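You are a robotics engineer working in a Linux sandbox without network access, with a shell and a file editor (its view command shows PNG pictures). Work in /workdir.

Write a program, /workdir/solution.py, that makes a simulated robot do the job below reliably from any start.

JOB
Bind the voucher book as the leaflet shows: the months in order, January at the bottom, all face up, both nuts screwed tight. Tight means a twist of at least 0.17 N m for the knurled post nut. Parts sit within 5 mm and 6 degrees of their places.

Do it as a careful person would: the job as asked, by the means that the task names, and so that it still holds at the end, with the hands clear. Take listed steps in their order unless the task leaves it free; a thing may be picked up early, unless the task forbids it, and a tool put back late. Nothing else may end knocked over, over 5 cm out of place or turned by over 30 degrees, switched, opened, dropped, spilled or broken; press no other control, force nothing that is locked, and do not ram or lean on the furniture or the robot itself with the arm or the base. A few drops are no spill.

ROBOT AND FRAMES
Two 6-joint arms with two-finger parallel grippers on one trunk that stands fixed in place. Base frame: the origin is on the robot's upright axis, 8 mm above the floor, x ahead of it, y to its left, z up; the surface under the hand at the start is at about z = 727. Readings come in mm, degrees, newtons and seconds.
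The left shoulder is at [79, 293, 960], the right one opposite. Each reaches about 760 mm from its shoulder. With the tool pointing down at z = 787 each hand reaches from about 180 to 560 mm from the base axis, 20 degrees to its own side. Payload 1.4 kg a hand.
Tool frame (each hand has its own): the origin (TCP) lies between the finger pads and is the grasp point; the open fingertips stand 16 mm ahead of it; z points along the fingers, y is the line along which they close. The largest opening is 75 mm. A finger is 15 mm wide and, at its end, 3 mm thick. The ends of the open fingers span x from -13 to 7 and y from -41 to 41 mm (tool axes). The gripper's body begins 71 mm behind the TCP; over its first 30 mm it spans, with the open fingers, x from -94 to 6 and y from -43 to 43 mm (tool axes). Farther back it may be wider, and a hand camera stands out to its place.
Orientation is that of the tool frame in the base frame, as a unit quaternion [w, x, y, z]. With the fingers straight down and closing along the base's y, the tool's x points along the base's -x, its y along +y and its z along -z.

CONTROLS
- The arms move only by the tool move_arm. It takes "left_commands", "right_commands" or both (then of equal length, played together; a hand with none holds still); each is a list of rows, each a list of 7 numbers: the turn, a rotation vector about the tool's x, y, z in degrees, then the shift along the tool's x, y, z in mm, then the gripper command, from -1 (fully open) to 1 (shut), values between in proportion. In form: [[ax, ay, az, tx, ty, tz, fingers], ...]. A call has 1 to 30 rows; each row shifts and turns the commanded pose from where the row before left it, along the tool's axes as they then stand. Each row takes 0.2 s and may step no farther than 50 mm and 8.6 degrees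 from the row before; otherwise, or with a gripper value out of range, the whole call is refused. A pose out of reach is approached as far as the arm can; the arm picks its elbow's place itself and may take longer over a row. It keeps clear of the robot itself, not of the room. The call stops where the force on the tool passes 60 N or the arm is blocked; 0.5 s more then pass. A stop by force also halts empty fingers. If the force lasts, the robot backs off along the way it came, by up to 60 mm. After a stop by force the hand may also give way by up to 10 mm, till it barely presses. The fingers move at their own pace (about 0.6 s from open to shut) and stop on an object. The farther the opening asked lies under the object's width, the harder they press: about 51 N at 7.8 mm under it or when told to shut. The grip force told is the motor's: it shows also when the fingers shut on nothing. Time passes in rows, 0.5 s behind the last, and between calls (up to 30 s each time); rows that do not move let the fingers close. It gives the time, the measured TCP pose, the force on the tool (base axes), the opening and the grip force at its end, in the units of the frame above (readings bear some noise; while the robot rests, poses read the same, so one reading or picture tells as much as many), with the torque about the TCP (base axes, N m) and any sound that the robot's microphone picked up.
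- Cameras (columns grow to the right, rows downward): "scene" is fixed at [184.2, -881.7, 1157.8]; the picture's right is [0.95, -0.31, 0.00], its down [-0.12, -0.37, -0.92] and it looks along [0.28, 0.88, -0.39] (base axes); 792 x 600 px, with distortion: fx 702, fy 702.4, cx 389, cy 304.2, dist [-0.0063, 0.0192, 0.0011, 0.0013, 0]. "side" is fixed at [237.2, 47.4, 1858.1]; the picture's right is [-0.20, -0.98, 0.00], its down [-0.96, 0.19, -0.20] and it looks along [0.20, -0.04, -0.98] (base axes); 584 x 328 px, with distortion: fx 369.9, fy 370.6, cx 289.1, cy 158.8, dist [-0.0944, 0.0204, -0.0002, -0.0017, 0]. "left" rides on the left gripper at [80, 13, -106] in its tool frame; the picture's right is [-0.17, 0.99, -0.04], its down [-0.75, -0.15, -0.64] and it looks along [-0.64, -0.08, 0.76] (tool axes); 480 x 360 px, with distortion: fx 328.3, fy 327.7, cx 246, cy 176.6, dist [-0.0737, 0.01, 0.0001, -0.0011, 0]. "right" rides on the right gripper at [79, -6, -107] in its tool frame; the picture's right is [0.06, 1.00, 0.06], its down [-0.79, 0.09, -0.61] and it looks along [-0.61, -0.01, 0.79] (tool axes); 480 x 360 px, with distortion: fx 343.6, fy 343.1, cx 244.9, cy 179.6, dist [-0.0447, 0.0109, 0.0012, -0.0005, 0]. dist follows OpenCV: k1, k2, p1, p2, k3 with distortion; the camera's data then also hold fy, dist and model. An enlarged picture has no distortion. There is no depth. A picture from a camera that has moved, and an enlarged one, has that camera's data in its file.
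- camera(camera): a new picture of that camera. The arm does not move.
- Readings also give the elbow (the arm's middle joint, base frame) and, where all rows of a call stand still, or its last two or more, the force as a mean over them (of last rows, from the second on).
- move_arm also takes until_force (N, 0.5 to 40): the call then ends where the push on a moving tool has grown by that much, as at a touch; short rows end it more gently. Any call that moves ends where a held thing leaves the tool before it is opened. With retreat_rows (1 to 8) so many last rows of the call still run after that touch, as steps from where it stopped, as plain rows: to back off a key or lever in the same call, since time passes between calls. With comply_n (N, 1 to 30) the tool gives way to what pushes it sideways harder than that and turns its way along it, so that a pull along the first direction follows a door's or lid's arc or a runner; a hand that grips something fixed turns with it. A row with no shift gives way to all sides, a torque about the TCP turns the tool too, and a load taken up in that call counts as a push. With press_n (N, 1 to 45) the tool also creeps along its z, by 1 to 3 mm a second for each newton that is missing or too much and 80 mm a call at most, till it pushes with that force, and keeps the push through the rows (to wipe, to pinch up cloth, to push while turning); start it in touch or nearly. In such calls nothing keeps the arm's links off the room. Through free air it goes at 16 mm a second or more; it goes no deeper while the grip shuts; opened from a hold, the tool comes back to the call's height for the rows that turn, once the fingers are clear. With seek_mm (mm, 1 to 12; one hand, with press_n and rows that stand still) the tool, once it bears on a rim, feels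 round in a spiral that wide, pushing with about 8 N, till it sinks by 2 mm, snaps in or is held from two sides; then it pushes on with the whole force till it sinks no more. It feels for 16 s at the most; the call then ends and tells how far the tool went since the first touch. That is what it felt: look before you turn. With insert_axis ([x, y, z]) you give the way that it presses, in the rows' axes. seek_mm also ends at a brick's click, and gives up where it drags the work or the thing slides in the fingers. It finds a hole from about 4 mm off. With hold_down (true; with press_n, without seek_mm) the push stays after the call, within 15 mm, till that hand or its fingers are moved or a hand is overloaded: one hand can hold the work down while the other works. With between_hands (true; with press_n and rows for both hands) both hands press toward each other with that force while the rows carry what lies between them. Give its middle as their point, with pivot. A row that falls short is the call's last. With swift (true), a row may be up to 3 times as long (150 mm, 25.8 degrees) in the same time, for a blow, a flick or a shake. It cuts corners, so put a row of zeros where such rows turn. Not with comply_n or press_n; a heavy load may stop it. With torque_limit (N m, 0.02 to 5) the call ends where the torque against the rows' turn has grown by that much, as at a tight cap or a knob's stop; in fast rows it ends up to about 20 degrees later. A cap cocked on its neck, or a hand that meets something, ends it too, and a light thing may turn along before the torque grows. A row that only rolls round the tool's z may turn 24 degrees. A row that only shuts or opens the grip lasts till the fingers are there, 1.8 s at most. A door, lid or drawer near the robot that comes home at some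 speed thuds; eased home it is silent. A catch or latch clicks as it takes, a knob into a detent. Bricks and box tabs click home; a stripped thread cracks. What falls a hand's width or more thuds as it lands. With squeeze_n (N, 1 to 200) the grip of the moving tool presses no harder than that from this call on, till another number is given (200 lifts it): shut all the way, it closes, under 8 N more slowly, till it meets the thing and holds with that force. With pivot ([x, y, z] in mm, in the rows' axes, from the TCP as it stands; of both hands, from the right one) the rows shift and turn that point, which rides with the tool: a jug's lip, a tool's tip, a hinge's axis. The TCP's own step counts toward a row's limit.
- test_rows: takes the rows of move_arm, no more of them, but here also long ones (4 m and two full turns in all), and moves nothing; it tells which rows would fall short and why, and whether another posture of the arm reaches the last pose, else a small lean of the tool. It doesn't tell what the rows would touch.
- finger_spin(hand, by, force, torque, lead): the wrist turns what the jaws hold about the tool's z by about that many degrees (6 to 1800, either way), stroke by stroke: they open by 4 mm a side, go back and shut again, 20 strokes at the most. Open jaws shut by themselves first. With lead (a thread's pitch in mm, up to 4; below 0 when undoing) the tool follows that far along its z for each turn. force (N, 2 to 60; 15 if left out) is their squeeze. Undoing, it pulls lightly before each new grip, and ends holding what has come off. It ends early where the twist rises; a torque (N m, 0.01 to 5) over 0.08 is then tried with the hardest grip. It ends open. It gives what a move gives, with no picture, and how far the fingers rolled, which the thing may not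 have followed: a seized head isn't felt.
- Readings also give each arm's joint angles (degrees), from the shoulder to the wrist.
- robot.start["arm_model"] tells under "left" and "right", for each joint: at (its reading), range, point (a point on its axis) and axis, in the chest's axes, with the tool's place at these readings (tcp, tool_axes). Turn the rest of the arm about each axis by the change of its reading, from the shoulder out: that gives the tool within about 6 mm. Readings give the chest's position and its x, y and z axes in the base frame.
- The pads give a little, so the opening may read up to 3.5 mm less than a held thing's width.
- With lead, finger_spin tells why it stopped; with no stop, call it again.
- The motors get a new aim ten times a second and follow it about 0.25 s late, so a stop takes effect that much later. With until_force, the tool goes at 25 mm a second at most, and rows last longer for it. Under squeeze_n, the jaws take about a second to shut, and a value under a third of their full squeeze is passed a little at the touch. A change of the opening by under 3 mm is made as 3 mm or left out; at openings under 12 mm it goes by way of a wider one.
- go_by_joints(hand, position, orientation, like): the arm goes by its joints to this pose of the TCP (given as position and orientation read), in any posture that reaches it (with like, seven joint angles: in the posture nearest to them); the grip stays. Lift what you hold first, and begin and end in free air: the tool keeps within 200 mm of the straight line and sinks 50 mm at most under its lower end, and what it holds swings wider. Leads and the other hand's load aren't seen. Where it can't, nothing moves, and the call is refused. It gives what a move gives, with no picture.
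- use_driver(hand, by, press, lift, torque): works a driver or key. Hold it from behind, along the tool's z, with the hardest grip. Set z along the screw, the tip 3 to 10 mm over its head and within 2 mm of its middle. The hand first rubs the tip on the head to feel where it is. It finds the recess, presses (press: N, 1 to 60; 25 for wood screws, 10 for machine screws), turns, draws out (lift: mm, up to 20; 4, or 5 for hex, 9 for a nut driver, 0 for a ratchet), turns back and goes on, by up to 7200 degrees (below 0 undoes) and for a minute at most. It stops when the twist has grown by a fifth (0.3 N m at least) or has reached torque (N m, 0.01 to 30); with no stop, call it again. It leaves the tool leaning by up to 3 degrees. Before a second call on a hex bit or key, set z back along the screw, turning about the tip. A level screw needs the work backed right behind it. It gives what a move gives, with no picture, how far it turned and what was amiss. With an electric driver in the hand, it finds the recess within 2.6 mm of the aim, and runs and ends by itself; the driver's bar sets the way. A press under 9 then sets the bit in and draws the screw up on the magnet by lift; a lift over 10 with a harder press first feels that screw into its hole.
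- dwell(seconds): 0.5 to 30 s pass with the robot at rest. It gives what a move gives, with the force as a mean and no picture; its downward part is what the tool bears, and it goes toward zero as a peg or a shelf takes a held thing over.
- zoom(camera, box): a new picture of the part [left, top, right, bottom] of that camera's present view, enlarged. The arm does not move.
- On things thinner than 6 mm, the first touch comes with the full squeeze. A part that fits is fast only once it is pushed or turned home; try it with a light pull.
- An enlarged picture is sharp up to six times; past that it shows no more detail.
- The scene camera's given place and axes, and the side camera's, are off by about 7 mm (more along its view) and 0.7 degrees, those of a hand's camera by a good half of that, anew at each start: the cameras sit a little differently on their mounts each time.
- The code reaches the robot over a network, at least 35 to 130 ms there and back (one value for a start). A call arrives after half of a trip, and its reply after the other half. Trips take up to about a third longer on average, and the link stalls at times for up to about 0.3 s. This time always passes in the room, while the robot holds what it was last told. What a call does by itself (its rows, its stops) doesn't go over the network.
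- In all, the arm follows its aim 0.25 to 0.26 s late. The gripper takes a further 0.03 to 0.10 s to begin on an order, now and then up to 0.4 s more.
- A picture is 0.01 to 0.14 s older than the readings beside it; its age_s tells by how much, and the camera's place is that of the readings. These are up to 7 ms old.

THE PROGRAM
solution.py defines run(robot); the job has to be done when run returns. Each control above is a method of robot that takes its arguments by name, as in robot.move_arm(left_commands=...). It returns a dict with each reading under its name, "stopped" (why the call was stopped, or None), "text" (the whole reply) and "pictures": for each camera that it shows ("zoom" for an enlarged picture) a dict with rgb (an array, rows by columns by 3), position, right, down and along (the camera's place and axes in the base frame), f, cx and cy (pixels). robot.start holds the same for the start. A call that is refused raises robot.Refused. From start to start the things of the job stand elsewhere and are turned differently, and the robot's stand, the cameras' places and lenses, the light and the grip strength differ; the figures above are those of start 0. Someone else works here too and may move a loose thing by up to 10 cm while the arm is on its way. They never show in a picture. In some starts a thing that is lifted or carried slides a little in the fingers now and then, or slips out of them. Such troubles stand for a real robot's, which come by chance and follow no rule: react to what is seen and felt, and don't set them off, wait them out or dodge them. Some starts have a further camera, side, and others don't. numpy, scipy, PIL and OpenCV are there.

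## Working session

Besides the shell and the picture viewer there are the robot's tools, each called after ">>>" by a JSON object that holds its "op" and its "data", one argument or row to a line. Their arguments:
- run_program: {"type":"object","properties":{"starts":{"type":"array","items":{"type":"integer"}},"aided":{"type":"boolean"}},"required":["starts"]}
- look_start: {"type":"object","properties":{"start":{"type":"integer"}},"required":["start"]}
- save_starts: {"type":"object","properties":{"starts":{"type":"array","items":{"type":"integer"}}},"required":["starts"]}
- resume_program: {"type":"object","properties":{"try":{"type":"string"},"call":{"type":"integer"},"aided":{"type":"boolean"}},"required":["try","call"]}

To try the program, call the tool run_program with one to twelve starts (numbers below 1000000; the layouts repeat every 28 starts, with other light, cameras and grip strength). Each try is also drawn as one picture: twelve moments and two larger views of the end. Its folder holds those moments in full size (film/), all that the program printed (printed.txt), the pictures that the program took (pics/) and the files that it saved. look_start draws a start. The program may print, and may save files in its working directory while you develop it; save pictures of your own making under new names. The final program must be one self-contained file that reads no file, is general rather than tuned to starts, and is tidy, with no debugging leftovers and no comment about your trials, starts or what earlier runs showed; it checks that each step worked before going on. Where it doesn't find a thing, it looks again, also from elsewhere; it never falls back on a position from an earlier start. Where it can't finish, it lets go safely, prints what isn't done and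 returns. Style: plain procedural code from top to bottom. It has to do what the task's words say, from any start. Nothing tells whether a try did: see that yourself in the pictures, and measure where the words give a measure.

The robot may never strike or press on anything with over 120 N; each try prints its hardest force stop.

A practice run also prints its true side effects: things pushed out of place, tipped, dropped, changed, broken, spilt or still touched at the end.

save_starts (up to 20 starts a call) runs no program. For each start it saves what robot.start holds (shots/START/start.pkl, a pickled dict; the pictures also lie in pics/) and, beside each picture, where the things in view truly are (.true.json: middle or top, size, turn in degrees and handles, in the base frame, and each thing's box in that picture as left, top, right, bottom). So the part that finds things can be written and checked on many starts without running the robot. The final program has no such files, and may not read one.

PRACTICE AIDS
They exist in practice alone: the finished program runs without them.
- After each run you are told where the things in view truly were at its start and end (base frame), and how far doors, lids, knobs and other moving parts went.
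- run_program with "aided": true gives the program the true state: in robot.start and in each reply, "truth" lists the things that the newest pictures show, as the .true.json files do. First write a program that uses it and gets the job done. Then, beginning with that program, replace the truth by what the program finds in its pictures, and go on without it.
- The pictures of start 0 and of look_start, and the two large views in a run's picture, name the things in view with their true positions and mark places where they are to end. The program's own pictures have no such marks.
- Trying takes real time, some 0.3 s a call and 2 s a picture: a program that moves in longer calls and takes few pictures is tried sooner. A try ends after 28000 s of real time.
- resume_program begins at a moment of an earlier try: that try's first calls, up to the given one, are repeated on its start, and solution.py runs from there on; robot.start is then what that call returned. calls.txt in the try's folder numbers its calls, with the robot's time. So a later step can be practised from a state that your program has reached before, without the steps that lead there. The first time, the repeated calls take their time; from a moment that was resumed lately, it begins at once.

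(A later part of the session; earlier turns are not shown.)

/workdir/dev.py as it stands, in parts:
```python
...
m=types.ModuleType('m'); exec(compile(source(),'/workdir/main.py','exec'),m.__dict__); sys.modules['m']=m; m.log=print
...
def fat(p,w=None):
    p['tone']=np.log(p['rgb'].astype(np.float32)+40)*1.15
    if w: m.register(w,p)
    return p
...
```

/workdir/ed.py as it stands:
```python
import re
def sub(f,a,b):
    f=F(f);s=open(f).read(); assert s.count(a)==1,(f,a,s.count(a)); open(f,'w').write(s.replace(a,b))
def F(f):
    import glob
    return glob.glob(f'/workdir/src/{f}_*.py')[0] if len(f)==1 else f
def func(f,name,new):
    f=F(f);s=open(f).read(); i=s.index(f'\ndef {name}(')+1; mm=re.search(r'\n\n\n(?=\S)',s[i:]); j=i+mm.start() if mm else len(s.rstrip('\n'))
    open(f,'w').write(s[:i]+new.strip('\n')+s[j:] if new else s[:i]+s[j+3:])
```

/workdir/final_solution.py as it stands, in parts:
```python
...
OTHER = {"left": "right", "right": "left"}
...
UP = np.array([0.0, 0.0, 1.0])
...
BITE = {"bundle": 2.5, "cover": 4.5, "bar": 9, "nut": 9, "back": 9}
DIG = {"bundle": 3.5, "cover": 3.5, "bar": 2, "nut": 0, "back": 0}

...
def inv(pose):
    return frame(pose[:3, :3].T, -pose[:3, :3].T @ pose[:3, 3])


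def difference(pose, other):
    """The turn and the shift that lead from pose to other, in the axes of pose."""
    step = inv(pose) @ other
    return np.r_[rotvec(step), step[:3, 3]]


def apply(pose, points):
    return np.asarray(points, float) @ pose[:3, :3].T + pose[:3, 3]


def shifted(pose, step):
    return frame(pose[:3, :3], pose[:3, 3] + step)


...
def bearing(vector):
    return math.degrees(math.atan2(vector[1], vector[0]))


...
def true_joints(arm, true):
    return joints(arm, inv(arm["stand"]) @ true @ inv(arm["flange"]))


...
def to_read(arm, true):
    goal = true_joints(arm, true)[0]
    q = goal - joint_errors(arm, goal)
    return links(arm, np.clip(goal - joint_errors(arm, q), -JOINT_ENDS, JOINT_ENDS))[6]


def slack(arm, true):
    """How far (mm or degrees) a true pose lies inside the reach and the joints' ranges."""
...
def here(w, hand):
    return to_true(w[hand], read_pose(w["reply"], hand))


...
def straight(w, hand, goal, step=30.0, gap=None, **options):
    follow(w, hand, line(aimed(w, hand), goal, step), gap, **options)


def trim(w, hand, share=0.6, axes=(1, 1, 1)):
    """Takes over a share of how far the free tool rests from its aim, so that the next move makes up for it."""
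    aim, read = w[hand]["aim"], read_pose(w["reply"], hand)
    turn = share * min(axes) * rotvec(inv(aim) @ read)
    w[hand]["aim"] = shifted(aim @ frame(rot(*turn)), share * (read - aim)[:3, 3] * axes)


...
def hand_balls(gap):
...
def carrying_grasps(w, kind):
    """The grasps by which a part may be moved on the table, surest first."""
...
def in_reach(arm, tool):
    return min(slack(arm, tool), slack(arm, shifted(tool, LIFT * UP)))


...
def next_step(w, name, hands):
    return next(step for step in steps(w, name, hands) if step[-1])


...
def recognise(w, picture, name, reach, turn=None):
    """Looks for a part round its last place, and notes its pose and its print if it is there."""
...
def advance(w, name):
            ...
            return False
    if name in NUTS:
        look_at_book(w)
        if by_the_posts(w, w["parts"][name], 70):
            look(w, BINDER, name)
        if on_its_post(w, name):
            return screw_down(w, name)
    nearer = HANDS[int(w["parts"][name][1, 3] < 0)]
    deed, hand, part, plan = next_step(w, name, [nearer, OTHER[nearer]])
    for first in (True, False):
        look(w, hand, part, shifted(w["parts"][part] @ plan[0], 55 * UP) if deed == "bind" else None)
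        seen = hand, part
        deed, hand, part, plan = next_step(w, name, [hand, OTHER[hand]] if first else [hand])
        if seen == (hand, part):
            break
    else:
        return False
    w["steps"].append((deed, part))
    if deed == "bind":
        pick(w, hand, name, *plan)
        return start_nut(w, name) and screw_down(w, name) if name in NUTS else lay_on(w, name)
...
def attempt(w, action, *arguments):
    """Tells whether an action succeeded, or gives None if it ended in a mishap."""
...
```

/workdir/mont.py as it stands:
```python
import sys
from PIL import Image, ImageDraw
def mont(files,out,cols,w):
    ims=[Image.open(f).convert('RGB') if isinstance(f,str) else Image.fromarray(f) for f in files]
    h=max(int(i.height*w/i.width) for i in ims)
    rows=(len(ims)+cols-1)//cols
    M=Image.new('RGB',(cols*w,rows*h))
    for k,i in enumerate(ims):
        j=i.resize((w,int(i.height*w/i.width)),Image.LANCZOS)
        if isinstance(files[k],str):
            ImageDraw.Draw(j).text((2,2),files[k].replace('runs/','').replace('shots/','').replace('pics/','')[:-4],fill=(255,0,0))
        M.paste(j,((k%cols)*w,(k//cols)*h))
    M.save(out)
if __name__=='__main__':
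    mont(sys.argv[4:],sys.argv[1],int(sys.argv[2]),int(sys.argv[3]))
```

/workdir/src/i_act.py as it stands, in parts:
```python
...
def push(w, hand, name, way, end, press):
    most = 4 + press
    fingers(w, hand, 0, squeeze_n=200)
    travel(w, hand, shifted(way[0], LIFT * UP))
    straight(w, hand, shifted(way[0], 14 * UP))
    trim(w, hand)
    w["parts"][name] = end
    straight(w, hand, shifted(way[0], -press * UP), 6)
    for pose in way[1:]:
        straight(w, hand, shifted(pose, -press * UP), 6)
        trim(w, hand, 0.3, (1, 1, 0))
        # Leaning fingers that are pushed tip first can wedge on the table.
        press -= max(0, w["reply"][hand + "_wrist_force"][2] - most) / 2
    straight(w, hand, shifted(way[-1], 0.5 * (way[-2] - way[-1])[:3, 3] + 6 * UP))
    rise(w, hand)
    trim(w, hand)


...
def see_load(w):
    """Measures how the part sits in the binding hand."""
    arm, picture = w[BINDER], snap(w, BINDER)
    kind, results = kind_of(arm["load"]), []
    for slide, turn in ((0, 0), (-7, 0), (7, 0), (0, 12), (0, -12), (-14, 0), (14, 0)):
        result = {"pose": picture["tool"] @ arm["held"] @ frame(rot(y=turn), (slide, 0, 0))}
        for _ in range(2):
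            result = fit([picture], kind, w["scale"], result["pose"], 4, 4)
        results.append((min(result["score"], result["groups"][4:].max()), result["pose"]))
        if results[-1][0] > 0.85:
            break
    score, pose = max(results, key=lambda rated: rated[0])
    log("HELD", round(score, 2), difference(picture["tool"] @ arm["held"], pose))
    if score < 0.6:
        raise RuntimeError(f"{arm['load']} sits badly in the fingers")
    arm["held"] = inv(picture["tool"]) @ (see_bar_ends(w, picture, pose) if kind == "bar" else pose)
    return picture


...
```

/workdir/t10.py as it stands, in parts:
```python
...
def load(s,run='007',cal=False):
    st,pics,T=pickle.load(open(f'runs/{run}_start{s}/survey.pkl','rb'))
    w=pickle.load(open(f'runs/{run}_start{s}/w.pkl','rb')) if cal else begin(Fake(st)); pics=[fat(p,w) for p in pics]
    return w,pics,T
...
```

```bash
cd /workdir && grep -v "^  #" runs/058_start20/log.txt | awk "/CK.*'bar'/{f=1} /CK.*first nut/{f=0} f" | cut -c1-120
```

```text
CK 816 ('bar',) 2585
SEEN bar bar 0.92 [-0.06 -0.29  0.01 -1.63 -3.38  3.56]
STEP bar push left
CK 833 ('bar',) 2605
SEEN bar bar 0.98 [ -0.02  -0.18 -10.23   2.74   1.24  -1.28]
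STEP bar carry left
STRADDLE [ 0.46 -0.65 -0.48]
GRIP bar left 7.7 11.6 [-0.79 -0.03 -1.95] 0.0
MISHAP the fingers missed bar
CK 842 ('bar',) 2616
SEEN bar edge 0.96 [-0.    0.18 -0.55 -0.05 -5.64  0.57]
STEP bar push left
CK 853 ('bar',) 2628
SEEN bar bar 0.99 [-0.01  0.19  8.76 -0.6  -8.28 -0.83]
SEEN second nut nut 0.95 [0.   0.   0.   0.73 0.16 0.05]
STEP bar carry left
STRADDLE [ 1.64 -1.12  2.8 ]
GRIP bar left 7.2 42.7 [-0.07 -0.88  2.58] 0.0
MISHAP the fingers missed bar
CK 863 ('bar',) 2640
SEEN bar edge 1.0 [ 0.   -0.19 -0.4   2.71 -7.81  7.14]
SEEN second nut nut 0.99 [ 0.    0.    0.   -0.26 -1.59  0.43]
STEP bar push left
CK 874 ('bar',) 2652
SEEN bar edge 1.0 [-0.    0.   -0.98  0.59  3.58  6.24]
SEEN second nut nut 1.0 [ 0.    0.    0.    3.16 -0.19  0.45]
STEP bar push left
CK 885 ('bar',) 2664
SEEN bar edge 0.99 [ 0.    0.    3.89 -1.39 -4.68  5.99]
SEEN second nut nut 0.99 [-0.   -0.   -0.   -2.41  1.44 -1.3 ]
STEP bar push left
CK 896 ('bar',) 2677
SEEN second nut nut 0.83 [ 0.    0.    0.   -1.74  0.2   2.14]
SEEN first nut nut 0.86 [0.   0.   0.   0.19 1.1  4.65]
SEEN bar bar 0.98 [ -0.01  -0.28   0.46   0.63 -27.91  -1.41]
SEEN bar bar 1.0 [ 0.01  0.2   0.26  0.56 -0.38 -0.65]
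STEP bar bind left
STRADDLE [-0.68 -0.81  2.99]
GRIP bar left 15.2 27.7 [-1.12 -0.55  3.17] 0.42
HELD 0.86 [-0.01  0.69 -0.38  0.42 -0.09 -2.52]
HELD CLOSE 1.0 [-0.09  1.65 -0.37  0.72 -0.26 -1.76]
HELD 0.91 [-0.    0.28  0.03 -0.07  0.15 -0.29]
HELD CLOSE 1.0 [-0.02  0.38  0.02 -0.25 -0.09 -0.45]
TIPS [-0.32  0.64 -0.16  0.16] [0.81 0.72] 80.5
OVER [0.15 0.43 3.49 0.31 0.39 3.37]
HELD 0.97 [0.01 0.13 0.08 0.32 0.21 0.31]
HELD CLOSE 1.0 [-0.08  0.12 -0.02  0.12  0.13  0.24]
DOWN [ 0.12 -0.41 -3.84  0.15 -0.42 -3.87]
HELD 0.87 [-0.01 -0.59 -0.22  0.    0.19  0.44]
HELD CLOSE 1.0 [-0.01 -0.64 -0.22 -0.28  0.14  0.44]
DEEP [  0.17  -0.34 -12.32  -0.07  -0.27 -11.52]
SEEN bar bar 0.9 [ 0.    0.44  0.14  2.32  0.21 -2.29]
HEIGHTS [-2.15 -2.76]
```

```bash
cd /workdir && grep -v "^  #" runs/058_start21/log.txt | awk "/CK.*'February'/{f=1} /CK.*March/{f=0} f" | grep "STEP\|CK\|SEEN" | cut -c1-90 | head -40; grep -v "^  #" runs/058_start21/log.txt | grep -A4 "CK.*August" | cut -c1-100; ./P 058_start21 125-240 6 320; cp v/a.jpg v/b.jpg; ./P 058_start20 816-905 6 320; sed -n '/CK 833/,/CK 842/p' runs/058_start20/log.txt | cut -c1-170
```

```text
CK 130 ('February',) 1140
SEEN February bundle 0.99 [ 0.88 -0.01  0.1  -0.62 -1.12  0.98]
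STEP February push left
CK 146 ('February',) 1169
SEEN February bundle 0.98 [  0.17  -0.   -16.87 -12.48  -8.77   0.54]
STEP February push left
CK 159 ('February',) 1188
SEEN February bundle 1.0 [ 0.15 -0.17 -0.62 -0.6   0.17  3.18]
STEP February bind left
CK 171 ('February',) 1206
SEEN November bundle 0.93 [ 0.05 -0.35  0.05 -1.44 -0.26  0.28]
STEP November carry left
CK 186 ('February',) 1271
SEEN cover cover 0.9 [ 0.82 -0.7  -0.25  0.61 -1.1   0.79]
STEP cover carry left
CK 197 ('February',) 1305
SEEN November bundle 0.99 [ 0.26  0.19 -0.91  0.06  0.7  -0.72]
SEEN second nut nut 0.96 [ 0.    0.    0.   -0.96 -0.74 -1.63]
STEP November carry left
CK 212 ('February',) 1353
SEEN September bundle 0.96 [-0.   -0.17 -0.08  0.58 -1.59  0.36]
STEP September carry left
CK 224 ('February',) 1401
CK 309 ('February',) 1618
SEEN February bundle 0.99 [ 0.01 -0.26  0.03  0.19 -0.15  1.56]
STEP February carry left
CK 321 ('February',) 1646
SEEN February bundle 0.98 [-0.13  0.14 -0.13 -0.87 -0.68  0.74]
STEP February bind left
CK 652 ('August',) 2679
SEEN August bundle 0.99 [ 1.02  0.17  0.55 -0.32 -2.25  6.46]
STEP August push left
CK 663 ('August',) 2697
SEEN August bundle 0.99 [ 0.19 -0.26 -2.88  0.92  2.14  2.  ]
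STEP August bind left
STRADDLE [-0.26 -2.47  2.19]
GRIP August left 55.0 11.5 [ 3.39 -0.82  3.52] 0.42
--
CK 686 ('August',) 2743
SEEN August bundle 0.99 [ 0.01  0.05  0.65 -4.59  0.59 -0.25]
SEEN August bundle 0.99 [-0.18  0.12 -0.02  0.9   0.26 -0.37]
SEEN first nut nut 0.82 [ 0.   -0.   -0.   -0.63 -2.04  1.4 ]
STEP August carry right
--
CK 704 ('August',) 2777
SEEN August bundle 0.98 [-0.14 -0.2  -0.26 -0.48  2.6  -0.35]
STEP August bind left
STRADDLE [-1.97 -1.73  0.27]
GRIP August left 55.7 7.1 [-1.42 -1.58  0.32] 0.42
CK 833 ('bar',) 2605
  #834 t=1297.8 move_arm l n=10  p=[603.6, 113.0, 825.7] F=[2.0, -0.8, -1.0] M=[0.05, -0.02, -0.02] gap=74.9 grip=0.1  
  #835 camera {'camera': 'left'}
SEEN bar bar 0.98 [ -0.02  -0.18 -10.23   2.74   1.24  -1.28]
STEP bar carry left
  #836 t=1300.1 move_arm l n=5  p=[607.0, 86.3, 810.2] F=[-5.1, 1.0, 1.0] M=[-0.03, -0.02, 0.02] gap=30.0 grip=0.0  
  #837 t=1300.9 move_arm l n=1  p=[606.4, 87.2, 788.8] F=[2.6, -0.7, 0.5] M=[-0.05, 0.06, 0.03] gap=30.0 grip=0.0  
  #838 t=1302.0 move_arm l n=3  p=[607.9, 85.9, 776.0] F=[-4.9, 2.1, 0.2] M=[-0.05, -0.03, 0.0] gap=30.0 grip=0.1  
STRADDLE [ 0.46 -0.65 -0.48]
  #839 t=1304.0 move_arm l n=3 {'squeeze_n': 30} p=[606.7, 86.5, 774.5] F=[0.62, -0.3, 0.93] M=[0.11, 0.05, -0.05] gap=7.2 grip=11.6  
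GRIP bar left 7.7 11.6 [-0.79 -0.03 -1.95] 0.0
MISHAP the fingers missed bar
  #840 t=1305.3 move_arm l n=3 {'squeeze_n': 200} p=[606.6, 86.3, 774.3] F=[2.16, -0.45, 0.17] M=[-0.01, 0.0, -0.01] gap=22.1 grip=0.0  
  #841 t=1306.5 move_arm l n=3  p=[606.3, 87.1, 816.8] F=[-1.4, 0.7, -1.2] M=[-0.01, -0.02, 0.02] gap=22.1 grip=0.0  
  #842 t=1307.2 move_arm r n=1  p=[288.1, -422.5, 966.1] F=[0.43, -0.48, -0.41] M=[0.03, -0.03, 0.01] gap=67.2 grip=0.0  
CK 842 ('bar',) 2616
```

View /workdir/v/b.jpg

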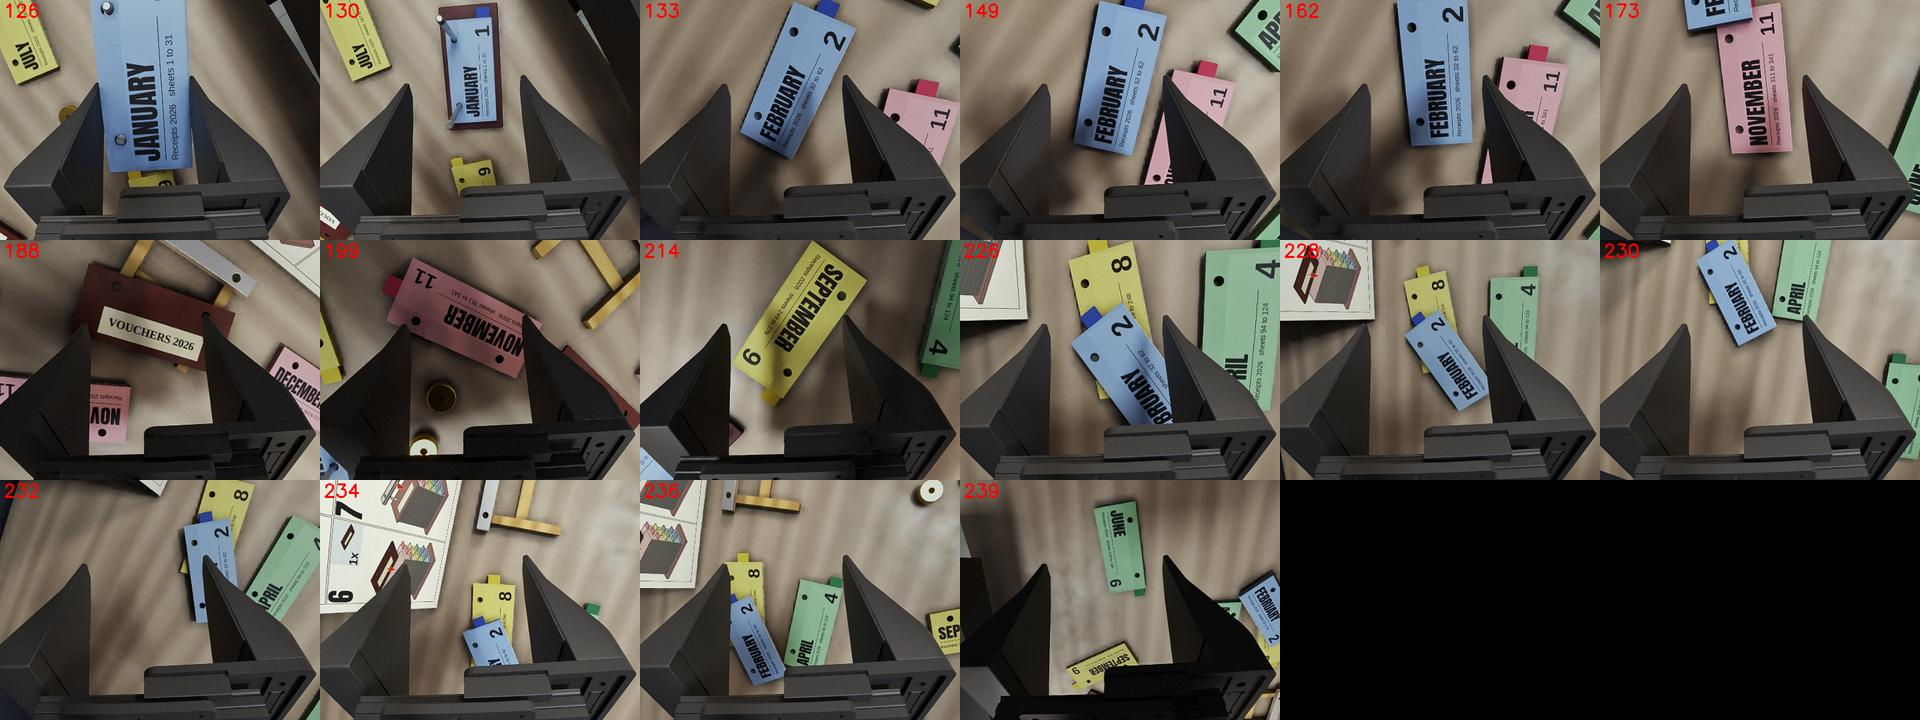

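View /workdir/v/a.jpg

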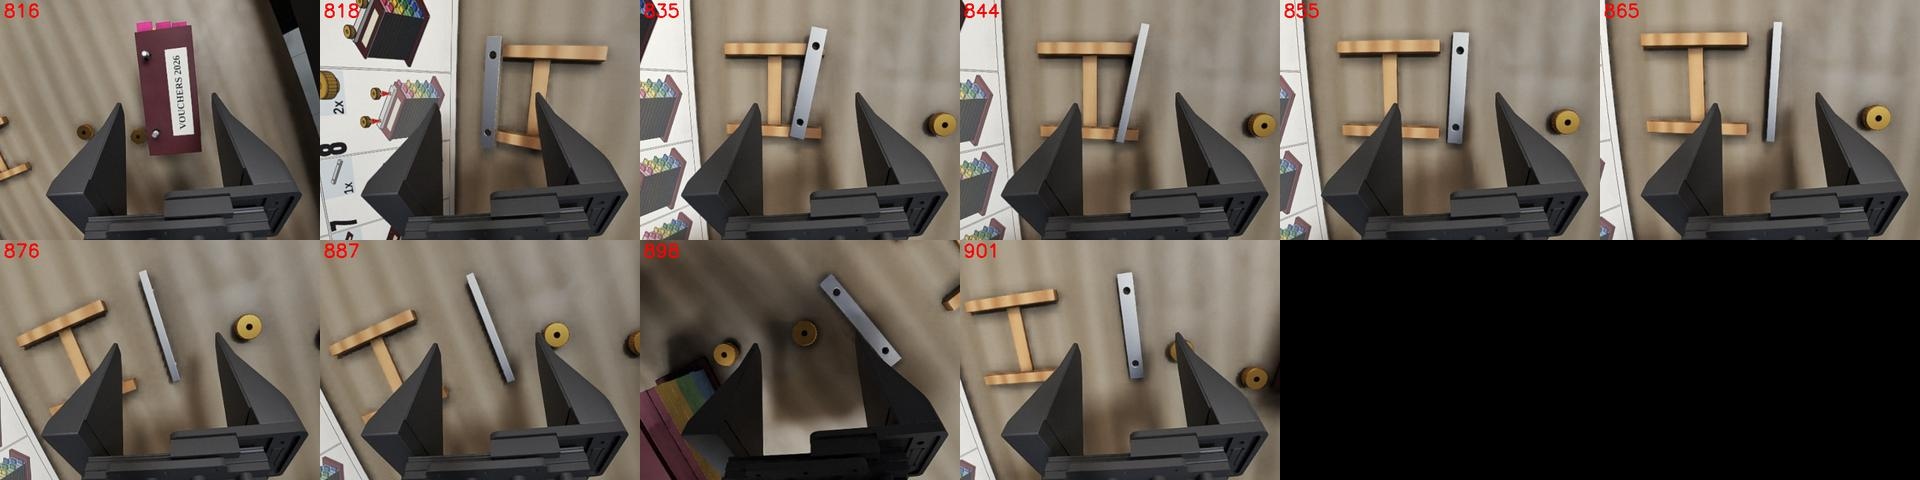

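```bash
cd /workdir && cat > t63.py <<'F'
from dev import *
d='runs/058_start20/'
for ck,n in ((833,835),(853,855)):
    w=pickle.load(open(d+f'ck{ck}.pkl','rb'))
    p=fat(pickle.load(open(d+f'p/{n}.pkl','rb')),w)
    m.recognise(w,p,'bar',40,24)
    st=m.next_step(w,'bar',['left','right']);G=m.carrying_grasps(w,'bar')
    print(st[:3],[i for i,g in enumerate(G) if np.allclose(g,st[3][0])],st[3][0],w['parts']['bar'][:3,3],w['table'],w['scale'])
    print([round(m.in_reach(w['left'],w['parts']['bar']@g)) for g in G])
F
python t63.py; grep -h "GRIP bar" runs/05*/log.txt | awk '{print $3,$4,$NF}' | sort -k3 -n | awk '{k=$3; n[k]++; if($2<12) b[k]++} END{for(k in n) print k,n[k],b[k]+0}'
```

```text
SEEN bar bar 0.98 [ -0.02  -0.18 -10.23   2.74   1.24  -1.28]
('carry', 'left', 'bar') [22] [[ 1.    0.    0.    0.  ]
 [ 0.   -0.98  0.17 -2.08]
 [ 0.   -0.17 -0.98  9.68]
 [ 0.    0.    0.    1.  ]] [594.38  92.14 757.66] 740.2706147370327 0.9335137844878133
[-38, -55, -31, -73, -50, -41, -30, -87, -65, -33, -35, -61, -40, -50, -70, -32, -90, -30, -100, -32, -80, -13, 6, -96, -106, 10, -24, -76, -126, 11, -54, -72]
SEEN bar bar 0.99 [-0.01  0.19  8.76 -0.6  -8.28 -0.83]
('carry', 'left', 'bar') [0] [[ 1.    0.    0.    0.  ]
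 [ 0.   -1.   -0.    0.  ]
 [ 0.    0.   -1.    8.53]
 [ 0.    0.    0.    1.  ]] [561.13  98.82 746.91] 740.2706147370327 0.9335137844878133
[3, -28, 16, -55, -19, -4, 19, -75, -43, 13, 8, -36, -2, -19, -49, 16, -78, 28, -90, 29, -38, 12, 11, -67, -80, 44, -6, -29, -110, 38, -46, -14]
-0.63 7 0
-0.46 2 0
-0.47 2 0
-0.66 4 0
0.42 36 0
-0.68 4 0
0.0 7 2
```

```bash
cd /workdir && grep -H "^HELD 0" runs/05[348]*/log.txt runs/04[5-9]*/log.txt | awk '$2<0.68' | cut -c6-100 | sed 's/log.txt//' | sort -k2 -n | head -40; grep -h "^HELD [01]" runs/05[348]*/log.txt | wc -l; grep -v "^  #" runs/058_start89/log.txt | awk "/CK.*'May'/{f=1} /CK.*June/{f=0} f" | grep -v "^CK" | cut -c1-100 | head -40
```

```text
045_start16/:HELD 0.53 [ 0.01  0.4  -0.04  0.18  0.04  0.  ]
054_start60/:HELD 0.56 [ 0.2   0.19  0.    0.07 -0.    0.05]
058_start84/:HELD 0.56 [-0.27 -0.18  0.09 -0.09 -0.03  0.02]
049_start16/:HELD 0.57 [-0.09 -0.14  0.02 -0.07  0.03  0.01]
054_start29/:HELD 0.57 [ 0.37  1.18 -0.62  3.7   0.33  2.69]
045_start12/:HELD 0.6 [-8.64  0.69 -0.89  0.31  1.03  0.87]
054_start29/:HELD 0.6 [-1.09 -1.11 -0.03 -0.39  0.25  0.17]
058_start100/:HELD 0.6 [-0.3  -0.03 -0.15 -0.04  0.13 -0.02]
049_start29/:HELD 0.61 [-6.47  0.65  0.02  6.08  0.51  1.51]
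054_start29/:HELD 0.61 [-0.78  1.59 -0.72  2.8   0.04  2.79]
058_start24/:HELD 0.61 [ 0.2  -0.3  -0.02 -0.31 -0.01 -0.26]
045_start14/:HELD 0.62 [ 0.    0.13 -0.03  0.07  0.02  0.01]
049_start29/:HELD 0.62 [ 6.58 -1.72 -0.08 -6.45 -0.71 -1.26]
049_start35/:HELD 0.62 [-0.07  0.08 -0.01  0.1   0.03  0.13]
053_start35/:HELD 0.62 [-0.09 -0.28  0.01 -0.28  0.01 -0.23]
054_start29/:HELD 0.62 [ 0.14 -0.06  0.07  0.02 -0.07  0.03]
054_start29/:HELD 0.62 [-0.07 -0.85  0.26 -0.3  -0.22  0.17]
058_start20/:HELD 0.62 [-0.44 -0.46  0.16 -0.17 -0.08  0.11]
054_start29/:HELD 0.64 [-0.08 11.67 -0.79 -0.72 -0.58 -5.14]
045_start12/:HELD 0.65 [-1.74 -5.02  0.96  2.93  0.16 -0.73]
045_start16/:HELD 0.65 [-1.97  6.65 -0.12  0.66  0.33  6.23]
053_start31/:HELD 0.65 [ 0.07  0.36 -0.03  0.18  0.03  0.1 ]
054_start71/:HELD 0.65 [ 0.33  2.15  0.83  0.4   0.23 -1.48]
049_start16/:HELD 0.66 [-0.13 -0.09 -0.2  -0.05  0.19  0.07]
054_start29/:HELD 0.66 [ 0.04 -4.45 -0.34 -0.62 -0.09  6.21]
049_start31/:HELD 0.67 [ 0.1   0.13 -0.02  0.05  0.02  0.1 ]
054_start29/:HELD 0.67 [ 0.    5.68 -0.55  1.73 -0.34  1.73]
058_start20/:HELD 0.67 [-0.   -0.03  0.   -0.03 -0.02 -0.02]
1641
SEEN May bundle 0.84 [ 0.34 -0.29  0.13 -2.25 -0.49 -0.23]
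STEP May push right
SEEN May bundle 0.97 [ -0.1   -0.4  -48.6  -30.34  31.3    0.91]
SEEN May bundle 0.99 [-0.26  0.21 -0.24  5.    1.67 -0.44]
STEP May push right
SEEN May bundle 0.97 [ -0.36  -0.15 -49.12 -30.38  31.49  -1.18]
SEEN May bundle 0.98 [ 0.01  0.11 -0.01  0.97  0.87  1.94]
STEP May push right
SEEN May bundle 0.97 [ -0.42  -0.13 -47.94 -31.8   30.61  -1.04]
SEEN May bundle 0.98 [ 0.1   0.06  0.04 -0.26  0.8   1.83]
STEP May push right
SEEN May bundle 0.97 [ -0.14  -0.29 -42.98 -31.83  29.19   1.11]
SEEN May bundle 0.99 [-0.27  0.06 -0.49  4.98  0.78 -0.44]
STEP May push right
SEEN May bundle 0.97 [ -0.03  -0.24 -42.99 -31.76  29.25   0.94]
SEEN May bundle 0.98 [-0.28 -0.02 -0.39  4.72  0.9  -0.4 ]
STEP May push right
SEEN May bundle 0.84 [  4.35  -1.4  -39.94 -26.68  22.24  -0.33]
STEP May carry right
STRADDLE [ 0.   -2.52  4.54]
GRIP May right 50.9 0.1 [3.4  0.1  7.44] -0.68
GRIP AGAIN 52.0 0.0
GRIP AGAIN 54.3 0.0
GRIP AGAIN 52.4 0.0
MISHAP the fingers missed May
SEEN May bundle 0.91 [-4.49 -0.15  2.48  4.49  4.06  1.29]
STEP May push right
SEEN May bundle 0.97 [ 0.13  0.34 12.94  3.94  3.91  0.37]
STEP May carry right
STRADDLE [ 0.65 -0.38 -0.66]
GRIP May right 56.1 6.0 [ 1.43 -0.38 -0.33] -0.66
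SEEN May bundle 0.99 [-0.03  0.02 -0.33 -2.78  0.77 -0.46]
STEP May bind left
STRADDLE [ 1.04  0.47 -0.6 ]
GRIP May left 56.1 6.2 [2.34 0.78 0.11] 0.42
HELD 0.94 [ 0.01  0.88  0.68 -1.07  0.21 -0.56]
HELD 0.94 [ 0.   -0.2  -0.09 -0.11 -0.1   0.23]
TIPS [0.16 0.16 0.16 0.32] [0.79 0.74] 79.8
OVER [-0.26  0.94  3.05 -0.21  0.94  2.82]
HELD 0.99 [ 0.27 -0.32 -0.08 -0.04  0.    0.33]
```

```bash
cd /workdir && awk "/CK.*'May'/{f++} f==2" runs/058_start89/log.txt | cut -c1-150; grep "CK.*'May'" runs/058_start89/log.txt | tr '\n' ' '
```

```text
CK 281 ('May',) 1385
  #282 t=454.3 move_arm r n=3  p=[719.8, -184.7, 804.8] F=[-6.2, -1.5, 0.9] M=[0.04, 0.02, -0.05] gap=74.4 grip=0.1  
  #283 camera {'camera': 'right'}
SEEN May bundle 0.97 [ -0.1   -0.4  -48.6  -30.34  31.3    0.91]
  #284 t=456.4 move_arm r n=4  p=[700.0, -146.0, 824.7] F=[2.2, 0.1, -1.6] M=[0.05, -0.02, 0.0] gap=74.4 grip=0.0  
  #285 camera {'camera': 'right'}
SEEN May bundle 0.99 [-0.26  0.21 -0.24  5.    1.67 -0.44]
STEP May push right
  #286 t=459.1 move_arm r n=3 {'squeeze_n': 200} p=[699.7, -146.7, 827.1] F=[-0.42, 0.06, -0.73] M=[-0.02, -0.05, -0.04] gap=0.0 grip=40.8  
  #287 t=460.8 move_arm r n=6  p=[679.2, -71.6, 788.9] F=[-5.9, -2.6, 0.8] M=[-0.01, -0.03, -0.01] gap=0.0 grip=41.4  
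  #288 t=461.6 move_arm r n=1  p=[676.8, -73.4, 765.1] F=[5.0, 2.1, -2.2] M=[-0.06, -0.01, 0.01] gap=0.0 grip=41.3  
  #289 t=462.7 move_arm r n=3  p=[683.3, -70.2, 760.3] F=[-5.9, -2.6, 4.8] M=[0.0, -0.02, 0.02] gap=0.0 grip=41.3  
  #290 t=463.7 move_arm r n=2  p=[688.0, -71.2, 760.7] F=[-3.9, -0.8, 3.9] M=[-0.02, -0.03, -0.01] gap=0.0 grip=41.5  
  #291 t=464.8 move_arm r n=3  p=[686.4, -83.0, 759.0] F=[5.7, 3.4, 0.9] M=[0.0, -0.03, -0.01] gap=0.0 grip=42.0  
  #292 t=466.0 move_arm r n=3  p=[679.6, -94.7, 757.7] F=[5.3, 3.9, 1.1] M=[0.0, -0.01, 0.04] gap=0.0 grip=40.9  
  #293 t=466.9 move_arm r n=2  p=[671.1, -108.7, 750.7] F=[4.0, 2.6, -0.2] M=[0.0, -0.03, 0.05] gap=0.0 grip=41.5  
  #294 t=467.9 move_arm r n=2  p=[668.9, -116.0, 750.3] F=[3.0, 3.4, 1.4] M=[0.0, 0.0, 0.01] gap=0.0 grip=41.5  
  #295 t=468.8 move_arm r n=2  p=[670.2, -128.2, 750.1] F=[-2.0, -0.4, -0.1] M=[0.01, -0.05, -0.01] gap=0.0 grip=41.4  
  #296 t=469.8 move_arm r n=2  p=[672.3, -138.1, 750.4] F=[2.2, 3.2, 1.4] M=[-0.01, 0.05, -0.01] gap=0.0 grip=41.7  
  #297 t=470.7 move_arm r n=2  p=[674.5, -147.6, 750.1] F=[0.0, 1.4, 0.1] M=[-0.04, 0.06, -0.01] gap=0.0 grip=41.8  
  #298 t=471.7 move_arm r n=2  p=[680.9, -162.6, 752.4] F=[-2.8, -0.9, 0.1] M=[0.04, 0.02, 0.01] gap=0.0 grip=41.3  
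  #299 t=472.6 move_arm r n=2  p=[685.7, -169.3, 750.8] F=[-3.5, -0.3, 1.0] M=[0.02, -0.06, 0.0] gap=0.0 grip=42.0  
  #300 t=473.4 move_arm r n=1  p=[683.3, -166.6, 754.4] F=[4.9, 0.9, -1.3] M=[0.0, 0.0, 0.05] gap=0.0 grip=42.0  
  #301 t=474.4 move_arm r n=2  p=[682.6, -166.9, 787.5] F=[4.0, -0.3, -0.9] M=[0.01, -0.06, 0.03] gap=0.0 grip=40.9  
CK 261 ('May',) 1350 CK 281 ('May',) 1385 CK 301 ('May',) 1412 CK 321 ('May',) 1439 CK 340 ('May',) 1467 CK 359 ('May',) 1492 CK 381 ('May',) 1532 CK 400 ('May',) 1567 CK 421 ('May',) 1604 CK 435 ('May',) 1634 
```

```bash
cd /workdir && cat > t64.py <<'F'
from dev import *
d='runs/058_start89/'
w=pickle.load(open(d+'ck281.pkl','rb'))
for n in (283,285):
    p=fat(pickle.load(open(d+f'p/{n}.pkl','rb')),w);m.recognise(w,p,'May',130)
st=m.next_step(w,'May',['right','left']);way,end,press=st[3];P=w['parts']['May'];print(P[:3,3],m.bearing(P[:3,0]),w['table'],m.difference(P,end))
B=m.hand_balls(0)
for t in way:
    c=m.apply(t,B[:,:3]);print(m.apply(m.inv(P),m.apply(t,(0,0,16))),'zdir',(m.inv(P)@t)[:3,2],'xdir',(m.inv(P)@t)[:3,0],round((c[:,2]-B[:,3]).min()-w['table'],1),round(m.slack(w['right'],t)),m.to_read(w['right'],t)[:3,3],m.true_joints(w['right'],t)[0].round())
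F
python t64.py; python - <<'F'
import glob,re
# how often a push leaves the part (almost) where it was
import numpy as np
for f in sorted(glob.glob('/workdir/runs/05[348]*/log.txt')):
    L=[l for l in open(f) if l.startswith(('STEP','SEEN'))];o=[]
    for i,l in enumerate(L[:-1]):
        if ' push ' in l:
            n=l.split()[1];x=next((k for k in L[i+1:] if k.startswith('SEEN '+n)),None)
            if x:
                v=np.array(x.split('[')[1].split(']')[0].split(),float);e=np.hypot(*v[3:5])
                o.append(f'{n[:3]}{e:.0f}' if e>22 else '.')
    print(f.split('/')[-2],' '.join(o))
F
```

```text
SEEN May bundle 0.97 [ -0.1   -0.4  -48.6  -30.34  31.3    0.91]
SEEN May bundle 0.99 [-0.26  0.21 -0.24  5.    1.67 -0.44]
[ 742.67 -111.59  749.1 ] -58.07600011636067 740.7378918185374 [ 0.26  0.08 50.09 44.3   1.75 -0.64]
[-75.36 -14.07  -5.95] zdir [ 0.11  0.57 -0.82] xdir [ 0.98 -0.2  -0.  ] 1.0 2 [678.23 -71.02 752.69] [ 26.   6.  14.  48.  -3. -86.]
[-68.35 -14.07  -5.97] zdir [ 0.12  0.56 -0.82] xdir [ 0.98 -0.21 -0.  ] 1.0 0 [681.75 -76.87 752.66] [ 25.   5.  11.  49.  -3. -86.]
[-61.76 -22.43  -6.02] zdir [ 0.12  0.56 -0.82] xdir [ 0.98 -0.22 -0.  ] 1.0 7 [677.95 -86.66 752.55] [ 24.  10.  22.  43.  -3. -86.]
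[-54.33 -30.11  -6.07] zdir [ 0.13  0.56 -0.82] xdir [ 0.97 -0.23 -0.  ] 1.0 13 [675.14 -96.82 752.44] [ 24.  13.  28.  40.  -3. -86.]
[-46.1  -37.03  -6.11] zdir [ 0.14  0.56 -0.82] xdir [ 0.97 -0.24 -0.  ] 1.0 18 [ 673.37 -107.24  752.33] [ 23.  15.  32.  38.  -3. -86.]
[-37.18 -43.09  -6.16] zdir [ 0.15  0.56 -0.82] xdir [ 0.97 -0.26 -0.  ] 1.0 22 [ 672.69 -117.8   752.24] [ 22.  16.  35.  37.  -3. -86.]
[-27.64 -48.22  -6.21] zdir [ 0.15  0.55 -0.82] xdir [ 0.96 -0.27 -0.  ] 1.0 24 [ 673.13 -128.38  752.14] [ 21.  17.  37.  36.  -3. -86.]
[-17.59 -52.35  -6.25] zdir [ 0.16  0.55 -0.82] xdir [ 0.96 -0.29 -0.  ] 1.0 26 [ 674.68 -138.87  752.06] [ 20.  17.  38.  35.  -3. -86.]
[ -7.15 -55.42  -6.3 ] zdir [ 0.17  0.55 -0.82] xdir [ 0.95 -0.3  -0.  ] 1.0 26 [ 677.33 -149.15  751.99] [ 19.  17.  38.  35.  -3. -86.]
[  3.57 -57.41  -6.34] zdir [ 0.18  0.55 -0.82] xdir [ 0.95 -0.32 -0.  ] 1.0 24 [ 681.07 -159.09  751.93] [ 18.  17.  37.  36.  -2. -86.]
[ 14.44 -58.28  -6.37] zdir [ 0.19  0.54 -0.82] xdir [ 0.94 -0.33 -0.  ] 1.0 22 [ 685.85 -168.59  751.89] [ 17.  16.  35.  37.  -2. -86.]
053_start29 Feb24 Feb30 Feb29 Feb29 . . . . . . . .
053_start31 May43 . . . .
053_start35 . . . . . . . . . . .
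053_start58 . . . . .
054_start29 Feb23 Feb31 Feb28 . . . . . . . . .
054_start59 . . .
054_start60 . . . . . . .
054_start62 . . . . . . . . . . . . . . Feb23 . . . . .
054_start63 Feb24 . . . . Dec28 . . bar26
054_start66 
054_start67 Feb23 . . . . . . .
054_start68 . . . . . . . . .
054_start69 . . . . bar28
054_start71 . . . . May28 . . . .
054_start73 Feb24 . . .
054_start75 . . . Feb24 . .
058_start100 . . . . . . . .
058_start20 . May33 . . . . . . . . . . . bar28
058_start21 . . . . . . . . . Dec22 . .
058_start22 . May23 . . . . .
058_start23 . . . . . . . .
058_start24 . . . .
058_start25 May32 May27 . . .
058_start26 . May37 . . . . . . .
058_start27 . . . . . . . . .
058_start84 . . . . . . . . . cov22 bar34
058_start89 May44 May44 May44 May43 May43 May35 . .
058_start93 . . . . . . Dec34 . bar70
```

```bash
cd /workdir && diff -r src bak/src_058 && python - <<'F'
from ed import *
sub('src/i_act.py','''    straight(w, hand, shifted(way[0], 14 * UP))
    trim(w, hand)
    w["parts"][name] = end
    straight(w, hand, shifted(way[0], -press * UP), 6)
''','''    w["parts"][name] = end
    # Fingers that come down on top of the part begin once more, farther back.
    for start in (way[0], shifted(way[0], 1.2 * (way[0] - way[1])[:3, 3])):
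        straight(w, hand, shifted(start, 14 * UP))
        trim(w, hand)
        straight(w, hand, shifted(start, -press * UP), 6)
        log("LANDED", (here(w, hand) - start)[:3, 3])
        if (here(w, hand) - start)[2, 3] < 5:
            break
''')
sub('src/i_act.py','''    if score < 0.6:
        raise RuntimeError(f"{arm''','''    if score < 0.45:
        raise RuntimeError(f"{arm''')
sub('a','"cover": 3.5, "bar": 2,','"cover": 3.5, "bar": 3.5,')
sub('j','''    deed, hand, part, plan = next_step(w, name, [nearer, OTHER[nearer]])
''','''    deed, hand, part, plan = next_step(w, name, [nearer, OTHER[nearer]])
    if part != name:
        attempt(w, look, nearer, name)
        deed, hand, part, plan = next_step(w, name, [nearer, OTHER[nearer]])
''')
F
diff -r src bak/src_058 | grep -c '^<'; ./R 058_start89 281 May
```

```text
13
```

>>> {"op": "resume_program", "data": {
  "try": "058_start89",
  "call": 281
}}

```text
start 89: the program ran to its end; ended at 591 s after 91 calls; force stops 0; side effects: none; picture: runs/060_start89/film.png
truly, at the start (base frame, mm): voucher book back middle [467.0, 197.0, 803.0], turned -85.0 degrees; january receipt bundle middle [557.0, 25.0, 746.0], turned -74.0 degrees; february receipt bundle middle [509.0, 590.0, 746.0], turned -74.0 degrees; march receipt bundle middle [484.0, -212.0, 746.0], turned -92.0 degrees; april receipt bundle middle [480.0, 417.0, 746.0], turned -75.0 degrees; may receipt bundle middle [731.0, -124.0, 746.0], turned -61.0 degrees; june receipt bundle middle [313.0, 536.0, 746.0], turned -84.0 degrees; july receipt bundle middle [380.0, -21.0, 746.0], turned -61.0 degrees; august receipt bundle middle [583.0, 366.0, 746.0], turned -77.0 degrees; september receipt bundle middle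 [292.0, 307.0, 746.0], turned -44.0 degrees; october receipt bundle middle [618.0, -162.0, 746.0], turned -99.0 degrees; november receipt bundle middle [415.0, 586.0, 746.0], turned -76.0 degrees; december receipt bundle middle [654.0, 29.0, 746.0], turned -73.0 degrees; voucher book cover middle [601.0, 174.0, 755.0], turned -78.0 degrees; clamp bar middle [657.0, 196.0, 757.0], turned -71.0 degrees; knurled post nut middle [369.0, 211.0, 749.0], turned -88.0 degrees
truly, at the end (base frame, mm): voucher book back middle [306.0, 144.0, 803.0], turned -91.0 degrees; january receipt bundle middle [308.0, 145.0, 753.0], turned -91.0 degrees; february receipt bundle middle [310.0, 146.0, 760.0], turned -91.0 degrees; march receipt bundle middle [310.0, 144.0, 768.0], turned -90.0 degrees; april receipt bundle middle [308.0, 146.0, 776.0], turned -91.0 degrees; may receipt bundle middle [310.0, 145.0, 784.0], turned -91.0 degrees; june receipt bundle middle [313.0, 536.0, 746.0], turned -84.0 degrees; july receipt bundle middle [380.0, -21.0, 746.0], turned -61.0 degrees; august receipt bundle middle [583.0, 366.0, 746.0], turned -77.0 degrees; september receipt bundle middle [292.0, 307.0, 746.0], turned -44.0 degrees; october receipt bundle middle [617.0, -162.0, 746.0], turned -99.0 degrees; november receipt bundle middle [415.0, 586.0, 746.0], turned -76.0 degrees; december receipt bundle middle [654.0, 29.0, 746.0], turned -73.0 degrees; voucher book cover middle [601.0, 174.0, 755.0], turned -78.0 degrees; clamp bar middle [657.0, 196.0, 757.0], turned -71.0 degrees; knurled post nut middle [369.0, 211.0, 749.0], turned -88.0 degrees
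```

```bash
cd /workdir; grep "STEP\|LANDED\|SEEN\|MISHAP" runs/060_start89/log.txt | cut -c1-100; grep "MISHAP\|CK 1[5-7]" runs/058_start21/log.txt | head -4 | cut -c1-80; ./R 058_start21 171 February
```

```text
SEEN May bundle 0.98 [ -0.25  -0.57 -48.68 -29.87  31.27   2.04]
SEEN May bundle 0.98 [-0.2   0.41 -0.15  4.72  1.18 -1.28]
STEP May push right
LANDED [5.16 1.31 7.33]
LANDED [-0.63 -0.73  0.39]
SEEN May bundle 0.98 [ -0.38  -0.2  -48.89 -20.36  23.06  -1.08]
STEP May push right
LANDED [-1.26 -0.3  -1.19]
SEEN May bundle 0.75 [ 1.27  1.72  3.04 -3.41  0.32  2.6 ]
STEP May drag right
SEEN May bundle 0.88 [-0.41  0.04  3.93 -6.27  6.66 -0.54]
STEP May carry right
SEEN May bundle 0.98 [-0.04  0.06  1.05 -5.18 -0.36 -0.33]
STEP May bind left
CK 159 ('February',) 1188
MISHAP stopped in row 11 (left hand): the held thing left the tool; the commande
CK 171 ('February',) 1206
MISHAP stopped in row 2 (left hand): the held thing left the tool; the commanded
```

>>> {"op": "resume_program", "data": {
  "try": "058_start21",
  "call": 171
}}

```text
start 21: the program ran to its end; ended at 373 s after 30 calls; force stops 0; side effects: none; picture: runs/061_start21/film.png
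truly, at the start (base frame, mm): voucher book back middle [519.0, 97.0, 789.0], turned -73.0 degrees; january receipt bundle middle [556.0, -79.0, 730.0], turned -83.0 degrees; february receipt bundle middle [614.0, 466.0, 730.0], turned -73.0 degrees; march receipt bundle middle [469.0, -260.0, 730.0], turned -93.0 degrees; april receipt bundle middle [517.0, 291.0, 730.0], turned -85.0 degrees; may receipt bundle middle [709.0, -273.0, 730.0], turned -102.0 degrees; june receipt bundle middle [336.0, 432.0, 730.0], turned -79.0 degrees; july receipt bundle middle [386.0, -65.0, 730.0], turned -103.0 degrees; august receipt bundle middle [616.0, 294.0, 730.0], turned -74.0 degrees; september receipt bundle middle [381.0, 227.0, 730.0], turned -110.0 degrees; october receipt bundle middle [568.0, -247.0, 730.0], turned -82.0 degrees; november receipt bundle middle [495.0, 454.0, 730.0], turned -59.0 degrees; december receipt bundle middle [651.0, -81.0, 730.0], turned -82.0 degrees; voucher book cover middle [611.0, 107.0, 740.0], turned -70.0 degrees; clamp bar middle [679.0, 115.0, 742.0], turned 97.0 degrees; knurled post nut middle [436.0, 89.0, 734.0], turned -111.0 degrees
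truly, at the end (base frame, mm): voucher book back middle [285.0, 66.0, 789.0], turned -119.0 degrees; january receipt bundle middle [287.0, 67.0, 738.0], turned -119.0 degrees; february receipt bundle middle [288.0, 66.0, 746.0], turned -119.0 degrees; march receipt bundle middle [469.0, -260.0, 730.0], turned -93.0 degrees; april receipt bundle middle [517.0, 291.0, 730.0], turned -85.0 degrees; may receipt bundle middle [709.0, -273.0, 730.0], turned -102.0 degrees; june receipt bundle middle [336.0, 432.0, 730.0], turned -79.0 degrees; july receipt bundle middle [386.0, -65.0, 730.0], turned -103.0 degrees; august receipt bundle middle [616.0, 293.0, 730.0], turned -73.0 degrees; september receipt bundle middle [381.0, 227.0, 730.0], turned -110.0 degrees; october receipt bundle middle [568.0, -247.0, 730.0], turned -82.0 degrees; november receipt bundle middle [495.0, 453.0, 730.0], turned -59.0 degrees; december receipt bundle middle [651.0, -81.0, 730.0], turned -82.0 degrees; voucher book cover middle [611.0, 107.0, 740.0], turned -70.0 degrees; clamp bar middle [679.0, 115.0, 742.0], turned 97.0 degrees; knurled post nut middle [436.0, 89.0, 734.0], turned -111.0 degrees
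```

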